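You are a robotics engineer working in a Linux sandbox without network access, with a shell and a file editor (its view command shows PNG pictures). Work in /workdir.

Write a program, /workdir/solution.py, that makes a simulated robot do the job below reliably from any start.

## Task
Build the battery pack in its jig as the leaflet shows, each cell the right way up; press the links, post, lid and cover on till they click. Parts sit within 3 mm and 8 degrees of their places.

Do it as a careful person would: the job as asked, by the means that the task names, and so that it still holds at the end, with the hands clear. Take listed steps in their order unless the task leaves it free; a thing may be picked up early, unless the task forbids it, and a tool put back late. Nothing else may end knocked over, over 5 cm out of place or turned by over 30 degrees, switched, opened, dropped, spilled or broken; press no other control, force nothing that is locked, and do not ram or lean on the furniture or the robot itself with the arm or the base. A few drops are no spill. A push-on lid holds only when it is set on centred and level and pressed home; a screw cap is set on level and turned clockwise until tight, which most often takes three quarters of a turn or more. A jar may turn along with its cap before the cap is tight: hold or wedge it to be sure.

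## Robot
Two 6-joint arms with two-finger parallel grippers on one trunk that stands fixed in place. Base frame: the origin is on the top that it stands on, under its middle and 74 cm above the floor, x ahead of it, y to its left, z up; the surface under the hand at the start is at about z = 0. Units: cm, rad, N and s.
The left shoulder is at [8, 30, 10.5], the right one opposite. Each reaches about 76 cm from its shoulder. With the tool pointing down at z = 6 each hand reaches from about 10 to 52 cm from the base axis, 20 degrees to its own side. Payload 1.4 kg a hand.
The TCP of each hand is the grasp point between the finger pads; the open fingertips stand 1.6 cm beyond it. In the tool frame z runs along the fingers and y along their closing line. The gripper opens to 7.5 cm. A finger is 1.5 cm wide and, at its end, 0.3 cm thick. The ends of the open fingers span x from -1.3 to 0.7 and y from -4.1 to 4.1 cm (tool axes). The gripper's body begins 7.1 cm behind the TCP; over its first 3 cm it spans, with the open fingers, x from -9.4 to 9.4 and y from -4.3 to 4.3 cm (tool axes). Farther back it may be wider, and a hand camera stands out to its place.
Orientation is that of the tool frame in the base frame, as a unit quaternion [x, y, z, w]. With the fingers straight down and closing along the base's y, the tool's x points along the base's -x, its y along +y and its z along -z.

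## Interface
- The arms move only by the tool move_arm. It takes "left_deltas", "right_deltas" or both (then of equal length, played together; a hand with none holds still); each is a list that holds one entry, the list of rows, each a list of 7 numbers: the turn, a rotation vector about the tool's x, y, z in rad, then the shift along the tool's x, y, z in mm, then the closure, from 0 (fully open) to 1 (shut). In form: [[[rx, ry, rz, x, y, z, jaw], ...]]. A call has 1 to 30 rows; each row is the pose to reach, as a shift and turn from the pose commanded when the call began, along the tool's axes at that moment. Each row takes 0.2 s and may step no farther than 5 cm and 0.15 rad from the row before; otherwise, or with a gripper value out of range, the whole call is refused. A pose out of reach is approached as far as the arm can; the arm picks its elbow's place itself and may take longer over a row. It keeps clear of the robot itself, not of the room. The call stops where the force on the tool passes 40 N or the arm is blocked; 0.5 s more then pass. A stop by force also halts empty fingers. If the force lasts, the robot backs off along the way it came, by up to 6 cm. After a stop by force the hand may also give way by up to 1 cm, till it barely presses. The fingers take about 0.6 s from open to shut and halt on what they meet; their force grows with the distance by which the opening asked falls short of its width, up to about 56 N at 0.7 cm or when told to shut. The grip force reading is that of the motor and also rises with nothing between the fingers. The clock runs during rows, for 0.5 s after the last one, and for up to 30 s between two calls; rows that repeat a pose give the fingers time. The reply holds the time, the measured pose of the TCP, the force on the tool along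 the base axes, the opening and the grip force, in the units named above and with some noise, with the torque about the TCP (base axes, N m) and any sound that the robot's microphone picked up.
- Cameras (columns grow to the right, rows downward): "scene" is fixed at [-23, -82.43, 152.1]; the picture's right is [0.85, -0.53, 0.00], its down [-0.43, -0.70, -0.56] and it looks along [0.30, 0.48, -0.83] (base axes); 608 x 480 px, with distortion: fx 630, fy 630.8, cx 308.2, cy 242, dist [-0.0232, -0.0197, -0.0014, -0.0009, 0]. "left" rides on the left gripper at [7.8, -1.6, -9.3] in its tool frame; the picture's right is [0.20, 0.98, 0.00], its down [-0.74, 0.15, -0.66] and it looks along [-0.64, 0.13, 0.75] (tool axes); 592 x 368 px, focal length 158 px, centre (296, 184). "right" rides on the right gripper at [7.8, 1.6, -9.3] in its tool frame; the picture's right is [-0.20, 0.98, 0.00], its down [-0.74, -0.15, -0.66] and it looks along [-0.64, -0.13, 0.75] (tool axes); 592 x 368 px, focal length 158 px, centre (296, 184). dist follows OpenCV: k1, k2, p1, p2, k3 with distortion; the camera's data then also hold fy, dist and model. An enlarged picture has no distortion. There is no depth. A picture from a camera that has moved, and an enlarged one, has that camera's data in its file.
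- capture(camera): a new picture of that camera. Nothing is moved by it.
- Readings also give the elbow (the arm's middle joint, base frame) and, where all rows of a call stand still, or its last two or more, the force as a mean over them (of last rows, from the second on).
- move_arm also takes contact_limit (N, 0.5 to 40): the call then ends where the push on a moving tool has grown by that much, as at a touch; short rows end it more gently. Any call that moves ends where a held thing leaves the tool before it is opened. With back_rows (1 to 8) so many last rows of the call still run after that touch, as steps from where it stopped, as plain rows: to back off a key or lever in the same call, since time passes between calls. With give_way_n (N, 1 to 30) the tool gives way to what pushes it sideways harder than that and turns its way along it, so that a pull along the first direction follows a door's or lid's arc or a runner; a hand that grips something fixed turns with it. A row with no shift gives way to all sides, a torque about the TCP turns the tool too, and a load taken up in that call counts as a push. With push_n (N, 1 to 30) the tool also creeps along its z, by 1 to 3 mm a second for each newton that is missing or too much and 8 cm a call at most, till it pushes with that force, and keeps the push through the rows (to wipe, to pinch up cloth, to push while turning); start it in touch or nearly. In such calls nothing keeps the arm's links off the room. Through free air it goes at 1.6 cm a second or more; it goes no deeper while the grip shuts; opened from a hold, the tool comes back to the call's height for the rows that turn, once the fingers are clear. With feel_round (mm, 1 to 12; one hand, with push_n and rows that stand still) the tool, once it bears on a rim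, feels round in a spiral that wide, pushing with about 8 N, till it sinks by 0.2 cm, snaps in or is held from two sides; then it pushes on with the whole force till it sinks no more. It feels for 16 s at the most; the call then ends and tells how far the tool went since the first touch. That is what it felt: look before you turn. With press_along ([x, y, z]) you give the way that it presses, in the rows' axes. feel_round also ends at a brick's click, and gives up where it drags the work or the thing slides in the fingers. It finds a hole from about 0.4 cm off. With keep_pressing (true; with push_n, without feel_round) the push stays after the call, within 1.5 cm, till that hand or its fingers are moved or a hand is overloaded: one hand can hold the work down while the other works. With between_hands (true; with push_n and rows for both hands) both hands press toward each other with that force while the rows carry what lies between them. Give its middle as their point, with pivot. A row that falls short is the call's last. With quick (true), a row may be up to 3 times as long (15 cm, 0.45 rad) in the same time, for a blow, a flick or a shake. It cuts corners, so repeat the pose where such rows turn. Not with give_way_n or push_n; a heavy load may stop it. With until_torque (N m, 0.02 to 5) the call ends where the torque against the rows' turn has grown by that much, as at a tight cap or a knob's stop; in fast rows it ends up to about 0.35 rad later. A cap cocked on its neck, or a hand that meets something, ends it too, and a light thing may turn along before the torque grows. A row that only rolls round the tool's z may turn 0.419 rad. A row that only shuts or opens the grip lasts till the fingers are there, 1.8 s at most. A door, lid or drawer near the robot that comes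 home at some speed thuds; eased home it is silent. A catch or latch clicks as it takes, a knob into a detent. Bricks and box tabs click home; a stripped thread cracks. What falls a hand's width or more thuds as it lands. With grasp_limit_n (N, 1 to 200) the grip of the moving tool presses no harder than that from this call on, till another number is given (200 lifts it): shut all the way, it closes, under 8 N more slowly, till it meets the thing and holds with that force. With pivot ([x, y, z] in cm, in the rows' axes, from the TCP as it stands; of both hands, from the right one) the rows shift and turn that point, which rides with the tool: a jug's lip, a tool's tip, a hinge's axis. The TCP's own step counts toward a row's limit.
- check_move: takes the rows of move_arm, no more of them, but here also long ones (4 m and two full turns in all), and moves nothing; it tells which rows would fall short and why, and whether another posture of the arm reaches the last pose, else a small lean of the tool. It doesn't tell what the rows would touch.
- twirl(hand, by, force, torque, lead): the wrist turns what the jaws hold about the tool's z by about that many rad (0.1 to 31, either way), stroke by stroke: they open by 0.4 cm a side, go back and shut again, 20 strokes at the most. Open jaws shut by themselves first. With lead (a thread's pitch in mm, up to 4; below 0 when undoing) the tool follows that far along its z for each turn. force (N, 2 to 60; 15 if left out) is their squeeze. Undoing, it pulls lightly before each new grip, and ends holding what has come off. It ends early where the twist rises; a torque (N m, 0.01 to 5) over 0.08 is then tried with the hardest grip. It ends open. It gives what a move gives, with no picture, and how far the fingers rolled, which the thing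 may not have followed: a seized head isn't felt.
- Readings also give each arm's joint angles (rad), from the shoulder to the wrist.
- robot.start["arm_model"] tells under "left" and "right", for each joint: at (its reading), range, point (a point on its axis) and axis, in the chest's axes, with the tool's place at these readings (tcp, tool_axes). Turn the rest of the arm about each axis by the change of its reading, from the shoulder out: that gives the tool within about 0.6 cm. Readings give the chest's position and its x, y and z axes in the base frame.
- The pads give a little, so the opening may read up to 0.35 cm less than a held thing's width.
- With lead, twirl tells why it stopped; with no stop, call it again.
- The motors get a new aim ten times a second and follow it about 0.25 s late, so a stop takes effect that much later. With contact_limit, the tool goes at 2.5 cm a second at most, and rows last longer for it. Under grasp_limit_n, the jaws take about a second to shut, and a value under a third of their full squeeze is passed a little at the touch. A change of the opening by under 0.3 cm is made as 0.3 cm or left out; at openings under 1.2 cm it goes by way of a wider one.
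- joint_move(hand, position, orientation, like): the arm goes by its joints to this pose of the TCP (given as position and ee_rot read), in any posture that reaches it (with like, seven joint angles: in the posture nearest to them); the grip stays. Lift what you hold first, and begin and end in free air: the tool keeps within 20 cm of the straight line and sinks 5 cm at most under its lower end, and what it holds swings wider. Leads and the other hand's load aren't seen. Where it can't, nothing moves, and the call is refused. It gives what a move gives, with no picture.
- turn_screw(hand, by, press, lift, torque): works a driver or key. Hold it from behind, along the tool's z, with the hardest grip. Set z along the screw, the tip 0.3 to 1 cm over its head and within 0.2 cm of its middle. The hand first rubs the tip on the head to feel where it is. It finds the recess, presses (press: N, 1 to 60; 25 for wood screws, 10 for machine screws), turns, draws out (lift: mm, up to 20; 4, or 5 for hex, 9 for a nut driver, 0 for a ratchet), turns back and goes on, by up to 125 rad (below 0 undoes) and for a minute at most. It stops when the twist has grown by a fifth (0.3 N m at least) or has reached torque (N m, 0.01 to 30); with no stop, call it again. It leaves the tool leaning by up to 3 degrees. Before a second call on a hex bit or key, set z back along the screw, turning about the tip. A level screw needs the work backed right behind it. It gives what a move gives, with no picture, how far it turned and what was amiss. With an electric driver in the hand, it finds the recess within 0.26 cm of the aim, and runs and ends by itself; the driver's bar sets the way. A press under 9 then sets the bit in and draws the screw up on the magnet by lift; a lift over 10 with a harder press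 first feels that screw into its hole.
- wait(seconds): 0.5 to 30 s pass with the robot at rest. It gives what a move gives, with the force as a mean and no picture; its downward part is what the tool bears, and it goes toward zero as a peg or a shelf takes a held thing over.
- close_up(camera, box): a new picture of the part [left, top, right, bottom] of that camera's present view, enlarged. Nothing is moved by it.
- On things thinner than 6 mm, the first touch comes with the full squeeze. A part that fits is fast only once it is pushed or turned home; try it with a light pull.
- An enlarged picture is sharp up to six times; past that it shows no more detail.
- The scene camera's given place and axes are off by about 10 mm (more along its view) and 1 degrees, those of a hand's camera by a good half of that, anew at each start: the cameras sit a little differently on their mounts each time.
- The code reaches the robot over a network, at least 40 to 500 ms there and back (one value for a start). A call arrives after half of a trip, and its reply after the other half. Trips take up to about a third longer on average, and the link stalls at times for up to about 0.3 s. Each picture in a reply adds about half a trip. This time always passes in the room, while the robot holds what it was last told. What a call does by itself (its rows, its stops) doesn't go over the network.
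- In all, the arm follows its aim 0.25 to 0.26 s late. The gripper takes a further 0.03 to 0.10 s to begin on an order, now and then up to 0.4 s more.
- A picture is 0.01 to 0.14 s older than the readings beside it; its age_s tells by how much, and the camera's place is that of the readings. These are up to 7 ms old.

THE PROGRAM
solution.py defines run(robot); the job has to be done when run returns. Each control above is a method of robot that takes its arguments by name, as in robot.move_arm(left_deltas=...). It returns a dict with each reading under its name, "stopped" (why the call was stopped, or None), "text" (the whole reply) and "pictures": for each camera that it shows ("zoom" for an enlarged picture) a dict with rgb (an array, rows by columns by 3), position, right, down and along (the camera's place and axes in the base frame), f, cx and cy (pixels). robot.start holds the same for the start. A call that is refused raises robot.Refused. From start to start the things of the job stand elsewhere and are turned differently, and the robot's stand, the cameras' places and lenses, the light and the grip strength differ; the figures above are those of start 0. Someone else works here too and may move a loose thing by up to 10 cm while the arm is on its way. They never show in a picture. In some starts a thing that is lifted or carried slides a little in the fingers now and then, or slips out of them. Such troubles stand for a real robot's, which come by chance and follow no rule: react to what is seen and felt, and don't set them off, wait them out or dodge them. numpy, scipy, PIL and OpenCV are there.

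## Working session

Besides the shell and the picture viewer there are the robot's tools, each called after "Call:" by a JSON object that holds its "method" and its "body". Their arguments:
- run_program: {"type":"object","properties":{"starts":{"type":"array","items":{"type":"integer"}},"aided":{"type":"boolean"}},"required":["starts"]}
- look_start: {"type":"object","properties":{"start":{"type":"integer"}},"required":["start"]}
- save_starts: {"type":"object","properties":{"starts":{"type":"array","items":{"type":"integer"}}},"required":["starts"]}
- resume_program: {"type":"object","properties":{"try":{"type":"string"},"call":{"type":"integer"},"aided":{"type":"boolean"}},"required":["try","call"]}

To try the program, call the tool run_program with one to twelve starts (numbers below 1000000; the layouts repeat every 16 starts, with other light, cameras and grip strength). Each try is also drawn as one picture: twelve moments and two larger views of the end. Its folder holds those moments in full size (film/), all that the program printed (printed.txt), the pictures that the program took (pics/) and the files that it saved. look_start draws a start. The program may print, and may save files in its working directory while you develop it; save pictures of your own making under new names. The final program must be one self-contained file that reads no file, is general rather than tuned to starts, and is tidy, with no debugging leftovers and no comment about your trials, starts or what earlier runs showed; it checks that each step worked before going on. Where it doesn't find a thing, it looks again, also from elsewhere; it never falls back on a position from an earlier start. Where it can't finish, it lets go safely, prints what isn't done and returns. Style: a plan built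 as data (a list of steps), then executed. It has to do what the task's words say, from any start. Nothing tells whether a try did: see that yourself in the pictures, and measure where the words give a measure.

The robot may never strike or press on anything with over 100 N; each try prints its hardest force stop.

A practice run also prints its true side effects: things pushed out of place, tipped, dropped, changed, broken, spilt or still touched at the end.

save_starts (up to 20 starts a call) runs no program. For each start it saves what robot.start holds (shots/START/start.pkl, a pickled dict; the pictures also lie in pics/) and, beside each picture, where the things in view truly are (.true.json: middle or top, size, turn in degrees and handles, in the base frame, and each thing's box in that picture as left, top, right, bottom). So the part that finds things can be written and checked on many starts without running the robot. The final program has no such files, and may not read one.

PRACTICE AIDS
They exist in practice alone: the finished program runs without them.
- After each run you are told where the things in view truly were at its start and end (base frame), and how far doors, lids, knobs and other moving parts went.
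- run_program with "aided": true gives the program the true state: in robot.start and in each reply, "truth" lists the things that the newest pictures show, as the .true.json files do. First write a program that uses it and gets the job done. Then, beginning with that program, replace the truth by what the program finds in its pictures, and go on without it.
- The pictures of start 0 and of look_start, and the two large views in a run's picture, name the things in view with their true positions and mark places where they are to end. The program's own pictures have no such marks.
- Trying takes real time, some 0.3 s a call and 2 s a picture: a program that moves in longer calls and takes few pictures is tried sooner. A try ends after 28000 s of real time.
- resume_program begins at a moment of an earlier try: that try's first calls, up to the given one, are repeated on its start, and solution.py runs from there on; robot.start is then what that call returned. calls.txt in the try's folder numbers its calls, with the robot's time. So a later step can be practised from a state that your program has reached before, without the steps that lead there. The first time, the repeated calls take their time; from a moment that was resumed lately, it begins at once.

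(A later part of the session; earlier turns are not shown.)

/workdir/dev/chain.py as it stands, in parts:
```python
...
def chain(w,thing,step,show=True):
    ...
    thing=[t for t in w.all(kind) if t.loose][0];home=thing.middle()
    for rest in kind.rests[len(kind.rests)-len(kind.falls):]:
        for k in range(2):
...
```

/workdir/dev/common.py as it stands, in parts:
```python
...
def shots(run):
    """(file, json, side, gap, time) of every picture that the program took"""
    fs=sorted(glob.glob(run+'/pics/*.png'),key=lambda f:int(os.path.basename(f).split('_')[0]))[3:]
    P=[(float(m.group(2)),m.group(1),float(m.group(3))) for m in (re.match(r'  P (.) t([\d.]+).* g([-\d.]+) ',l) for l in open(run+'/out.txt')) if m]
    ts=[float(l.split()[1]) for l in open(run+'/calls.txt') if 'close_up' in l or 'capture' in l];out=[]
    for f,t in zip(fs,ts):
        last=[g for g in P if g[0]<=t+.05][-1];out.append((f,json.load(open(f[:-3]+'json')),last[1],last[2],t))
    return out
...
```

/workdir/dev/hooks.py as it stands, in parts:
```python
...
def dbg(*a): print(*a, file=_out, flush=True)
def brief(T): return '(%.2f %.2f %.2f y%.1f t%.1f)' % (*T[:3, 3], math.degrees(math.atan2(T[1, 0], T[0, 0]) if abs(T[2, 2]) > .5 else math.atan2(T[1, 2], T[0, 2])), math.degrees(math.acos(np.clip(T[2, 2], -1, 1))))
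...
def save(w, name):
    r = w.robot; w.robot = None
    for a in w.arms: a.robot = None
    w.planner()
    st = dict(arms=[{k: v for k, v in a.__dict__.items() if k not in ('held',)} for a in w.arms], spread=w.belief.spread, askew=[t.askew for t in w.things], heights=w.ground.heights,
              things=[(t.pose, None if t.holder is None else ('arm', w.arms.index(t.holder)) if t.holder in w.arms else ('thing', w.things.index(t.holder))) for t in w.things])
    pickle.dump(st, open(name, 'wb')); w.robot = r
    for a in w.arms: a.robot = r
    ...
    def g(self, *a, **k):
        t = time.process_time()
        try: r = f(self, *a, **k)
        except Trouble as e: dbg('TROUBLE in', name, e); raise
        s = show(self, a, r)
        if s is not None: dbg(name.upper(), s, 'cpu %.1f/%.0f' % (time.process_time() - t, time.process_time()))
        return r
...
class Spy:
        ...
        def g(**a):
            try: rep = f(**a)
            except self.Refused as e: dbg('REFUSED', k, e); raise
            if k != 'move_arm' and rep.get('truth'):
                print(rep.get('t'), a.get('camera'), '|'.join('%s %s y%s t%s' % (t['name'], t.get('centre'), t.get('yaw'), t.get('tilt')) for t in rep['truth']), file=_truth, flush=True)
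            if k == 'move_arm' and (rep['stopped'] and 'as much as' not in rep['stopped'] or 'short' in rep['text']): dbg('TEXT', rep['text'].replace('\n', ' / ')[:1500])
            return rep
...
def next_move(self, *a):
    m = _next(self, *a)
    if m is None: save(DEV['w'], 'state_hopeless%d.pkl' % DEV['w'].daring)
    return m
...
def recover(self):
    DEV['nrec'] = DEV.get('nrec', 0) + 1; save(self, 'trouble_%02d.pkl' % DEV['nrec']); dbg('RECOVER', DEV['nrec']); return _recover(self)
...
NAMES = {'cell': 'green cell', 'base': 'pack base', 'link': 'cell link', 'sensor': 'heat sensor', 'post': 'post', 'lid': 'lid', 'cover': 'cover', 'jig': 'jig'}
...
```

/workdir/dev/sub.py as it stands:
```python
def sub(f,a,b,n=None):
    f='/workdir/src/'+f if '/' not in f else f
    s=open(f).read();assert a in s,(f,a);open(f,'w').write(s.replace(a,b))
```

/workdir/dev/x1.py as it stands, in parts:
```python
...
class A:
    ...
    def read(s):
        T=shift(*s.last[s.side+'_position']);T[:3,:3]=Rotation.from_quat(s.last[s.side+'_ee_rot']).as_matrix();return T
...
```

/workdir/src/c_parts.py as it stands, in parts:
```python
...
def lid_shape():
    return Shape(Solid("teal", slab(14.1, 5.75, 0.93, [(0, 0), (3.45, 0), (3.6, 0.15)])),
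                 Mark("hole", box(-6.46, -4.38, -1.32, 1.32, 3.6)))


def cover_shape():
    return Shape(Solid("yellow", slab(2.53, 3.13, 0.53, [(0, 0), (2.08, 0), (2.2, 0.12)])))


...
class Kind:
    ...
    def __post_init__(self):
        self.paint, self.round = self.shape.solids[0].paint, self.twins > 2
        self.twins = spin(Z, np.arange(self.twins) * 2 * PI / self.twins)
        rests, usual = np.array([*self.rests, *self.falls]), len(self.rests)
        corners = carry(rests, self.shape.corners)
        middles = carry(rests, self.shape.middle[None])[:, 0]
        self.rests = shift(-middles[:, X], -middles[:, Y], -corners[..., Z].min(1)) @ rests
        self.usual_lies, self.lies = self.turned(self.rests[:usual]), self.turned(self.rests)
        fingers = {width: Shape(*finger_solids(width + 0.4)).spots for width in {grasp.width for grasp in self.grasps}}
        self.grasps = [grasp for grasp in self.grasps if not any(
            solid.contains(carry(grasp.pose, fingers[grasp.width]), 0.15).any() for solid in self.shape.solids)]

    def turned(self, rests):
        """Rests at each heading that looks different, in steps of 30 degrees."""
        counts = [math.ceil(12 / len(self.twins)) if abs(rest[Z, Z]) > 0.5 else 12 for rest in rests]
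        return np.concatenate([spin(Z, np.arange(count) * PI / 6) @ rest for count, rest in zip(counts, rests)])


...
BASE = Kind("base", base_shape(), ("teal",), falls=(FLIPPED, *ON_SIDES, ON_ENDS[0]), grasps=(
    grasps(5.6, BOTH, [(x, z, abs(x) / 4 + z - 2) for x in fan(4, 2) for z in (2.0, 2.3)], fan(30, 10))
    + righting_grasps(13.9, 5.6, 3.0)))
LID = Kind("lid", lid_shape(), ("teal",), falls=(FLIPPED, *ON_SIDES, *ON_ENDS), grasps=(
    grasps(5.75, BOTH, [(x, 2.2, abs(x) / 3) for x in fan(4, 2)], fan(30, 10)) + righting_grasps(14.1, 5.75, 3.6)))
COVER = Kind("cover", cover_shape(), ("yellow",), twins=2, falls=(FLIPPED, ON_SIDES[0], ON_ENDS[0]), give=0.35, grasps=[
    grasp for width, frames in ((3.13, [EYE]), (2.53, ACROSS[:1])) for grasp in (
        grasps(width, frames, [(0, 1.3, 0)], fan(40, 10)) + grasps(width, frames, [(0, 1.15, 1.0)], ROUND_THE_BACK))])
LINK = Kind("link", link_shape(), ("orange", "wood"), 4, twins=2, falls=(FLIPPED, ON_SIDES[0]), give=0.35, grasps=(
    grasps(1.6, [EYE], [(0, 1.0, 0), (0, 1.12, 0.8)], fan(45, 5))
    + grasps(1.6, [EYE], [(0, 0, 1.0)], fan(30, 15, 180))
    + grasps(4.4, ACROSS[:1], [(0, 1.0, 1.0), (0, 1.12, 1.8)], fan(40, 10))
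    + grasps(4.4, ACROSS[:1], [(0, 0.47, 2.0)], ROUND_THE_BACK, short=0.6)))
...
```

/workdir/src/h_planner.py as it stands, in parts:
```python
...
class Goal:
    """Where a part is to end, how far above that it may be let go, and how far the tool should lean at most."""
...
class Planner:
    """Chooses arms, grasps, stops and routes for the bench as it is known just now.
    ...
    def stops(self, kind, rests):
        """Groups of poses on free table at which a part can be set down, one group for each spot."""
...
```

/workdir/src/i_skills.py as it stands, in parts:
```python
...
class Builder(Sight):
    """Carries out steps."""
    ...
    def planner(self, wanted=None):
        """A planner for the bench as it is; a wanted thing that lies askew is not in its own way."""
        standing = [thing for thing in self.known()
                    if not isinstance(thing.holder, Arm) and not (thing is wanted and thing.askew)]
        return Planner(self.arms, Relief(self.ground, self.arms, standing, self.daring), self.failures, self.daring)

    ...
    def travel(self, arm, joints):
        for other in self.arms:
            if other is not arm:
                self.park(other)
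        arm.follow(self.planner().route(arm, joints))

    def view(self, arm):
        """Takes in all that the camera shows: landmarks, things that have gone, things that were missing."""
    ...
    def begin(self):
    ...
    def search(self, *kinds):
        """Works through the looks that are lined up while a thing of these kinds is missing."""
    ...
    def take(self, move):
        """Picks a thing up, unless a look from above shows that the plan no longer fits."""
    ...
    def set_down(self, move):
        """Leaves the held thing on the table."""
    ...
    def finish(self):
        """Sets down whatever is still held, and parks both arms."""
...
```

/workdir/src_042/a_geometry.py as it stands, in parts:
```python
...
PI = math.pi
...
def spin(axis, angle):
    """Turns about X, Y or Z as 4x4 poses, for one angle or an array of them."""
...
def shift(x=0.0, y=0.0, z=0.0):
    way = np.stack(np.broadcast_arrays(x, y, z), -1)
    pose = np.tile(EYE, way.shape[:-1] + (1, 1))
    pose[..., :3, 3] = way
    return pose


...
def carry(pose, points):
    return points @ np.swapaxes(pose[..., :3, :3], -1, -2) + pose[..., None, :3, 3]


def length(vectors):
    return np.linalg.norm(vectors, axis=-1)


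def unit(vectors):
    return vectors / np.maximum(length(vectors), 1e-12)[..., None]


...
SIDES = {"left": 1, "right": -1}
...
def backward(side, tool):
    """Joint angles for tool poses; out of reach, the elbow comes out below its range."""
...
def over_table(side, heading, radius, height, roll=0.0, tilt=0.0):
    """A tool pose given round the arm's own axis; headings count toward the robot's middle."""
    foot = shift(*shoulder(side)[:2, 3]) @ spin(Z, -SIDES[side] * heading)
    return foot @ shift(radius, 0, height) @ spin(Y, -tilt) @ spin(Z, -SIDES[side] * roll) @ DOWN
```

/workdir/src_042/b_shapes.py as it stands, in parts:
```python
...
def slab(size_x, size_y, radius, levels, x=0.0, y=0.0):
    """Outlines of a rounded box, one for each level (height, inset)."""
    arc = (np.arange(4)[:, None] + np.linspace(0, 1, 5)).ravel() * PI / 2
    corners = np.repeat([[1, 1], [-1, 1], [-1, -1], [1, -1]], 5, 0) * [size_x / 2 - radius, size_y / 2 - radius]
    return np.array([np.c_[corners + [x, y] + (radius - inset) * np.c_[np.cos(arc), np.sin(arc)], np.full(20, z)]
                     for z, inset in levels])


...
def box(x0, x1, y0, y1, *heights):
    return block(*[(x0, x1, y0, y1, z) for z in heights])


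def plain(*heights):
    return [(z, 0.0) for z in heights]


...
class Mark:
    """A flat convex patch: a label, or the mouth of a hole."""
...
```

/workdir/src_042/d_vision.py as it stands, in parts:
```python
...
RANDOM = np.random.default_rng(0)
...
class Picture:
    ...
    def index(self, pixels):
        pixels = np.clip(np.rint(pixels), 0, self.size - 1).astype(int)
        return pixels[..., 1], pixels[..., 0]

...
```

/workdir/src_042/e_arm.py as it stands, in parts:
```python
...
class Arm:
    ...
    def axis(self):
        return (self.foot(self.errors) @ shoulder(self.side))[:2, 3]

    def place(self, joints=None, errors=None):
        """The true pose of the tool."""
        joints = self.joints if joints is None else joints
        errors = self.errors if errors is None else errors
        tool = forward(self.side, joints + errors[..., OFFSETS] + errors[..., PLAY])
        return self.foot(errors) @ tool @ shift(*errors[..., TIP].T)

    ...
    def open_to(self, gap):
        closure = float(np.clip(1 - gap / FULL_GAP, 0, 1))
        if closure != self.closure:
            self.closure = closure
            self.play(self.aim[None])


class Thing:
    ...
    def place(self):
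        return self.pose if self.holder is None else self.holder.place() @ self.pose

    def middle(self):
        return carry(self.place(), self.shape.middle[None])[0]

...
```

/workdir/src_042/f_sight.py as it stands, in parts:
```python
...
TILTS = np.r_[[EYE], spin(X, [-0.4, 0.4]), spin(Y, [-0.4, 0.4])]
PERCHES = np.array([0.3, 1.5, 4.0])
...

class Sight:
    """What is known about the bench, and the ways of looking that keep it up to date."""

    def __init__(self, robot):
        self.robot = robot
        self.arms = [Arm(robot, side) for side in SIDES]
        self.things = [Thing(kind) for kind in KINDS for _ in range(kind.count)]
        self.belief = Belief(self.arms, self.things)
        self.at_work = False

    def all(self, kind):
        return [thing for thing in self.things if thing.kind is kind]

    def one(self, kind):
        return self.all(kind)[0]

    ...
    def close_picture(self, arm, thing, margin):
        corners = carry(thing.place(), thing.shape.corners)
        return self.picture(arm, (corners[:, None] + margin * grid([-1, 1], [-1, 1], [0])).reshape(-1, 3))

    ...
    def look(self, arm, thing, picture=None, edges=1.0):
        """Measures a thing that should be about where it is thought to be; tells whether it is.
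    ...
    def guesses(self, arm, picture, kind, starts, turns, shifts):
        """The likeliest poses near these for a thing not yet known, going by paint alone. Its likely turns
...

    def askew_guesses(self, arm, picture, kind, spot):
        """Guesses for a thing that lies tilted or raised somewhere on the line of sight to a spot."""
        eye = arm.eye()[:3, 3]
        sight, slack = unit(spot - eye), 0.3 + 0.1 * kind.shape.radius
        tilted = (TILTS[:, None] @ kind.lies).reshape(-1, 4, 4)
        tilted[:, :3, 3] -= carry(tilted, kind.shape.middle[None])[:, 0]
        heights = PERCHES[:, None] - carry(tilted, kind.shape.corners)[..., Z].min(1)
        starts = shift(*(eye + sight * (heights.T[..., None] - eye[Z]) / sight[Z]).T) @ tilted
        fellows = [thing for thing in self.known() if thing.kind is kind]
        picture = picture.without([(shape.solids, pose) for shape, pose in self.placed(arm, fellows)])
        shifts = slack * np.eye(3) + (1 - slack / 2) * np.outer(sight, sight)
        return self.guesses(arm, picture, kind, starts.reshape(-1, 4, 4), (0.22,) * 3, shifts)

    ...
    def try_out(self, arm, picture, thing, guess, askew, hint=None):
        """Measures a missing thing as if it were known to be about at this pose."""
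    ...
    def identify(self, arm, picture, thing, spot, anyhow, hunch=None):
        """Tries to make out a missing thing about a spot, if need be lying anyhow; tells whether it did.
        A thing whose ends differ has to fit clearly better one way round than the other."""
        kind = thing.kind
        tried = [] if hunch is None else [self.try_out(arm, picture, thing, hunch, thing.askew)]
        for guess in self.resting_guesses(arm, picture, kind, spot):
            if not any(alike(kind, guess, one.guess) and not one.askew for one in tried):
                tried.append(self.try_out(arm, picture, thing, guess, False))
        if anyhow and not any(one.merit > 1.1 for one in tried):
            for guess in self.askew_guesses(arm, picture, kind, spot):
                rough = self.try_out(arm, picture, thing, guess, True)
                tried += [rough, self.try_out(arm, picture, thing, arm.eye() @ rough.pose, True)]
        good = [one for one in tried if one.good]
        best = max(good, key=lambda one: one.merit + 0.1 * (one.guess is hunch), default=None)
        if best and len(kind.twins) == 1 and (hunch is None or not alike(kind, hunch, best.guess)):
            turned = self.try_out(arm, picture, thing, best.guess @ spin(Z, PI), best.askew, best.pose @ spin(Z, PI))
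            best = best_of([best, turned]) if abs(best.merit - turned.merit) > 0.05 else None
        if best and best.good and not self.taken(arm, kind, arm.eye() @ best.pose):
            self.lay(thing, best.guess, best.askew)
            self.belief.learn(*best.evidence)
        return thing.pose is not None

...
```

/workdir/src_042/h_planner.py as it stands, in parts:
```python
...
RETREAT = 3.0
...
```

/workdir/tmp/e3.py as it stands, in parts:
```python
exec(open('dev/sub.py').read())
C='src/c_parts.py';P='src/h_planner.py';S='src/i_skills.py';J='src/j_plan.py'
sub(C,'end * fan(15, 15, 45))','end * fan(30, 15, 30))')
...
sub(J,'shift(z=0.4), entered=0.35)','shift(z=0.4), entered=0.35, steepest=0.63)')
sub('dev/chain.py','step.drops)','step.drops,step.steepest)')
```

```bash
cd /workdir && cat > tmp/e4.py <<'EOF'
exec(open('dev/sub.py').read())
C='src/c_parts.py';F='src/f_sight.py'
sub(C,'''                 Mark("hole", box(-6.46, -4.38, -1.32, 1.32, 3.6)))''','''                 Mark("hole", box(-6.46, -4.38, -1.32, 1.32, 3.6)),
                 Mark("teal", slab(13.7, 5.35, 0.73, plain(0))[:, ::-1]))''')
sub(C,'''[(0, 0), (2.08, 0), (2.2, 0.12)])))''','''[(0, 0), (2.08, 0), (2.2, 0.12)])),
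                 Mark("yellow", slab(2.13, 2.73, 0.33, plain(0))[:, ::-1]))''')
sub(C,'''        self.usual_lies, self.lies = self.turned(self.rests[:usual]), self.turned(self.rests)
''','''        self.lies, self.falls = self.turned(self.rests[:usual]), self.turned(self.rests[usual:])
''')
sub(C,'''        counts = [math.ceil(12 / len(self.twins)) if abs(rest[Z, Z]) > 0.5 else 12 for rest in rests]
        return np.concatenate([spin(Z, np.arange(count) * PI / 6) @ rest for count, rest in zip(counts, rests)])
''','''        return np.array([spin(Z, step * PI / 6) @ rest for rest in rests for step in range(12)
                         if step * len(self.twins) < 12 or abs(rest[Z, Z]) < 0.5]).reshape(-1, 4, 4)
''')
sub(F,'''    def askew_guesses(self, arm, picture, kind, spot):
        """Guesses for a thing that lies tilted or raised somewhere on the line of sight to a spot."""
        eye = arm.eye()[:3, 3]
        sight, slack = unit(spot - eye), 0.3 + 0.1 * kind.shape.radius
        tilted = (TILTS[:, None] @ kind.lies).reshape(-1, 4, 4)
        tilted[:, :3, 3] -= carry(tilted, kind.shape.middle[None])[:, 0]
        heights = PERCHES[:, None] - carry(tilted, kind.shape.corners)[..., Z].min(1)
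        starts = shift(*(eye + sight * (heights.T[..., None] - eye[Z]) / sight[Z]).T) @ tilted
        fellows''','''    def fallen_guesses(self, arm, picture, kind, spot):
        """Guesses for a thing that has fallen over on the table, on the line of sight to a spot."""
        starts, slack = in_line(kind, kind.falls, np.zeros(1), arm.eye()[:3, 3], spot), 0.5 + 0.1 * kind.shape.radius
        return self.guesses(arm, picture, kind, starts, (0, 0, 0.25), np.diag([slack, slack, 0]))

    def askew_guesses(self, arm, picture, kind, spot):
        """Guesses for a thing that lies tilted or raised somewhere on the line of sight to a spot."""
        eye = arm.eye()[:3, 3]
        sight, slack = unit(spot - eye), 0.3 + 0.1 * kind.shape.radius
        starts = in_line(kind, (TILTS[:, None] @ np.r_[kind.lies, kind.falls]).reshape(-1, 4, 4), PERCHES, eye, spot)
        fellows''')
sub(F,'starts.reshape(-1, 4, 4), (0.22,) * 3, shifts)','starts, (0.22,) * 3, shifts)')
sub(F,'''class Sight:
''','''def in_line(kind, poses, perches, eye, spot):
    """Poses shifted till a thing's middle is on the line from the eye to a spot, and its lowest point on a perch."""
    centred = shift(*-carry(poses, kind.shape.middle[None])[:, 0].T) @ poses
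    heights = perches - carry(centred, kind.shape.corners)[..., Z].min(1, keepdims=True)
    return (shift(*(eye + (spot - eye) * (heights[..., None] - eye[Z]) / (spot - eye)[Z]).T) @ centred).reshape(-1, 4, 4)


class Sight:
''')
sub(F,'''        if anyhow and not any(one.merit > 1.1 for one in tried):
''','''        if anyhow and len(kind.falls) and not any(one.merit > 1.1 and one.guess is hunch for one in tried):
            tried += [self.try_out(arm, picture, thing, guess, False)
                      for guess in self.fallen_guesses(arm, picture, kind, spot)]
        if anyhow and not any(one.merit > 1.1 for one in tried):
''')
sub('dev/chain.py','kind.rests[len(kind.rests)-len(kind.falls):]','kind.rests[1:]')
EOF
python3 tmp/e4.py; cat > dev/stage.py <<'EOF'

# ================================================================ practice: lays parts in chosen rests
_hold = Planner.hold_costs
def hold_costs(self, holds, twins, poses, openings=None, lift=RETREAT, give=0.0):
    return _hold(self, holds, twins, poses, openings, lift, DEV.get('give', 0) if openings else give)
Planner.hold_costs = hold_costs
def stage(w, thing, pose, tag):
    kind = thing.kind; DEV['give'] = kind.give; w.failures = []; w.daring = 0
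    try:
        for _ in range(14):
            try:
                m = w.planner().next_move([thing], Goal(pose, (0.0,), PI)) if thing.pose is not None else w.search(kind)
                if m is None: w.daring += 1; continue
                if m.target is None: w.take(m)
                else:
                    w.set_down(m)
                    if m.final: dbg('STAGED', tag, brief(thing.place())); return m.arm
            except Trouble as e:
                print('stage', tag, e); w.failures += [m] * 2; w.recover()
    finally: DEV['give'] = 0
    print('not staged', tag)
def free_pose(w, thing, rest, k=0, turn=None):
    groups = w.planner().stops(thing.kind, [rest]); g = groups[min(k, len(groups) - 1)]
    return g[int(RANDOM.integers(len(g))) if turn is None else turn]
def film(w, arm, thing, tag):
    mid = thing.middle(); top = carry(thing.place(), thing.shape.corners)[:, Z].max(); ax = arm.axis(); d = mid[:2] - ax
    head = -SIDES[arm.side] * math.atan2(d[1], d[0]); shots = []
    for rad, h, roll, dh in ((0, top + 7, 0, 0), (0, top + 7, 1.5, 0), (0, top + 7, -1.5, 0), (None, 17, 0, 0.35), (None, 17, 0, -0.35)):
        try:
            arm.open_to(5 if rad == 0 else 0)
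            w.travel(arm, backward(arm.side, over_table(arm.side, head + dh, length(d) if rad == 0 else 22, max(h, top + 7), roll)))
        except Trouble as e: continue
        w.view(arm) if thing.pose is None else None
        if thing.pose is None: continue
        p = w.close_picture(arm, thing, 1.5); ok = w.look(arm, thing, p)
        shots.append(dict(rgb=p.rgb, f=p.focal, cx=p.centre[0] + .5, cy=p.centre[1] + .5, side=arm.side, joints=arm.joints, gap=arm.gap, errors=arm.errors.copy(), ok=ok,
                          truth=[t for t in DEV.get('truth', []) if NAMES[thing.kind.name] in t['name']]))
    save(w, 'film_%s.pkl' % tag); pickle.dump((w.things.index(thing), shots), open('shots_%s.pkl' % tag, 'wb'))
EOF
cat > tmp/x10.py <<'EOF'
def _run(robot):
    w = Builder(robot); w.begin()
    kinds = [(COVER, LID), (LINK, BASE)][int(abs(robot.start['left_position'][0]) * 100) % 1 + JOB(robot)]
    for kind in kinds:
        thing = min(w.all(kind), key=lambda t: length(t.middle() - [30, 0, 0]))
        order = {'cover': (0, 2, 1, 3, 0), 'link': (0, 2, 1, 0), 'lid': (0, 2, 1, 4, 0), 'base': (0, 2, 1, 4, 0)}[kind.name]
        for n, r in enumerate(order):
            tag = '%s_%d_%d' % (kind.name, n, r)
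            if n == 0: arm = min(w.arms, key=lambda a: abs(length(a.axis() - thing.middle()[:2]) - 30))
            else: arm = stage(w, thing, free_pose(w, thing, kind.rests[r], 2), tag)
            if arm is None: break
            film(w, arm, thing, tag)
    w.finish()
def JOB(robot): return int('start1657' in os.getcwd() or 'start1659' in os.getcwd() or os.environ.get('X') == '1')
EOF
grep -n "cwd\|getcwd" -r dev/*.py | head -3; dev/mk.sh dev/hooks.py dev/stage.py tmp/x10.py
```

```text
import 0.7s
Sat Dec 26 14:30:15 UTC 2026
```

```bash
cd /workdir && ls && wc -l src/*.py && cat dev/mk.sh && cat dev/stage.py && cat tmp/x10.py
```

```text
__pycache__
dev
exp
pics
runs
shots
solution.py
solution_037.py
solution_042.py
src
src_034
src_036
src_037
src_041
src_042
start0
tmp
tools.py
   149 src/a_geometry.py
   137 src/b_shapes.py
   194 src/c_parts.py
   195 src/d_vision.py
   239 src/e_arm.py
   348 src/f_sight.py
   123 src/g_ground.py
   232 src/h_planner.py
   358 src/i_skills.py
    34 src/j_plan.py
  2009 total
#!/bin/bash
cd /workdir; cat src/?_*.py "$@" > solution.py; python3 -c "
import time;t=time.time();exec(compile(''.join(open(f).read() for f in sorted(__import__('glob').glob('/workdir/src/?_*.py'))),'s','exec'));print('import %.1fs'%(time.time()-t))"; python3 -m py_compile solution.py; date

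# ================================================================ practice: lays parts in chosen rests
_hold = Planner.hold_costs
def hold_costs(self, holds, twins, poses, openings=None, lift=RETREAT, give=0.0):
    return _hold(self, holds, twins, poses, openings, lift, DEV.get('give', 0) if openings else give)
Planner.hold_costs = hold_costs
def stage(w, thing, pose, tag):
    kind = thing.kind; DEV['give'] = kind.give; w.failures = []; w.daring = 0
    try:
        for _ in range(14):
            try:
                m = w.planner().next_move([thing], Goal(pose, (0.0,), PI)) if thing.pose is not None else w.search(kind)
                if m is None: w.daring += 1; continue
                if m.target is None: w.take(m)
                else:
                    w.set_down(m)
                    if m.final: dbg('STAGED', tag, brief(thing.place())); return m.arm
            except Trouble as e:
                print('stage', tag, e); w.failures += [m] * 2; w.recover()
    finally: DEV['give'] = 0
    print('not staged', tag)
def free_pose(w, thing, rest, k=0, turn=None):
    groups = w.planner().stops(thing.kind, [rest]); g = groups[min(k, len(groups) - 1)]
    return g[int(RANDOM.integers(len(g))) if turn is None else turn]
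def film(w, arm, thing, tag):
    mid = thing.middle(); top = carry(thing.place(), thing.shape.corners)[:, Z].max(); ax = arm.axis(); d = mid[:2] - ax
    head = -SIDES[arm.side] * math.atan2(d[1], d[0]); shots = []
    for rad, h, roll, dh in ((0, top + 7, 0, 0), (0, top + 7, 1.5, 0), (0, top + 7, -1.5, 0), (None, 17, 0, 0.35), (None, 17, 0, -0.35)):
        try:
            arm.open_to(5 if rad == 0 else 0)
            w.travel(arm, backward(arm.side, over_table(arm.side, head + dh, length(d) if rad == 0 else 22, max(h, top + 7), roll)))
        except Trouble as e: continue
        w.view(arm) if thing.pose is None else None
        if thing.pose is None: continue
        p = w.close_picture(arm, thing, 1.5); ok = w.look(arm, thing, p)
        shots.append(dict(rgb=p.rgb, f=p.focal, cx=p.centre[0] + .5, cy=p.centre[1] + .5, side=arm.side, joints=arm.joints, gap=arm.gap, errors=arm.errors.copy(), ok=ok,
                          truth=[t for t in DEV.get('truth', []) if NAMES[thing.kind.name] in t['name']]))
    save(w, 'film_%s.pkl' % tag); pickle.dump((w.things.index(thing), shots), open('shots_%s.pkl' % tag, 'wb'))
def _run(robot):
    w = Builder(robot); w.begin()
    kinds = [(COVER, LID), (LINK, BASE)][int(abs(robot.start['left_position'][0]) * 100) % 1 + JOB(robot)]
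    for kind in kinds:
        thing = min(w.all(kind), key=lambda t: length(t.middle() - [30, 0, 0]))
        order = {'cover': (0, 2, 1, 3, 0), 'link': (0, 2, 1, 0), 'lid': (0, 2, 1, 4, 0), 'base': (0, 2, 1, 4, 0)}[kind.name]
        for n, r in enumerate(order):
            tag = '%s_%d_%d' % (kind.name, n, r)
            if n == 0: arm = min(w.arms, key=lambda a: abs(length(a.axis() - thing.middle()[:2]) - 30))
            else: arm = stage(w, thing, free_pose(w, thing, kind.rests[r], 2), tag)
            if arm is None: break
            film(w, arm, thing, tag)
    w.finish()
def JOB(robot): return int('start1657' in os.getcwd() or 'start1659' in os.getcwd() or os.environ.get('X') == '1')
```

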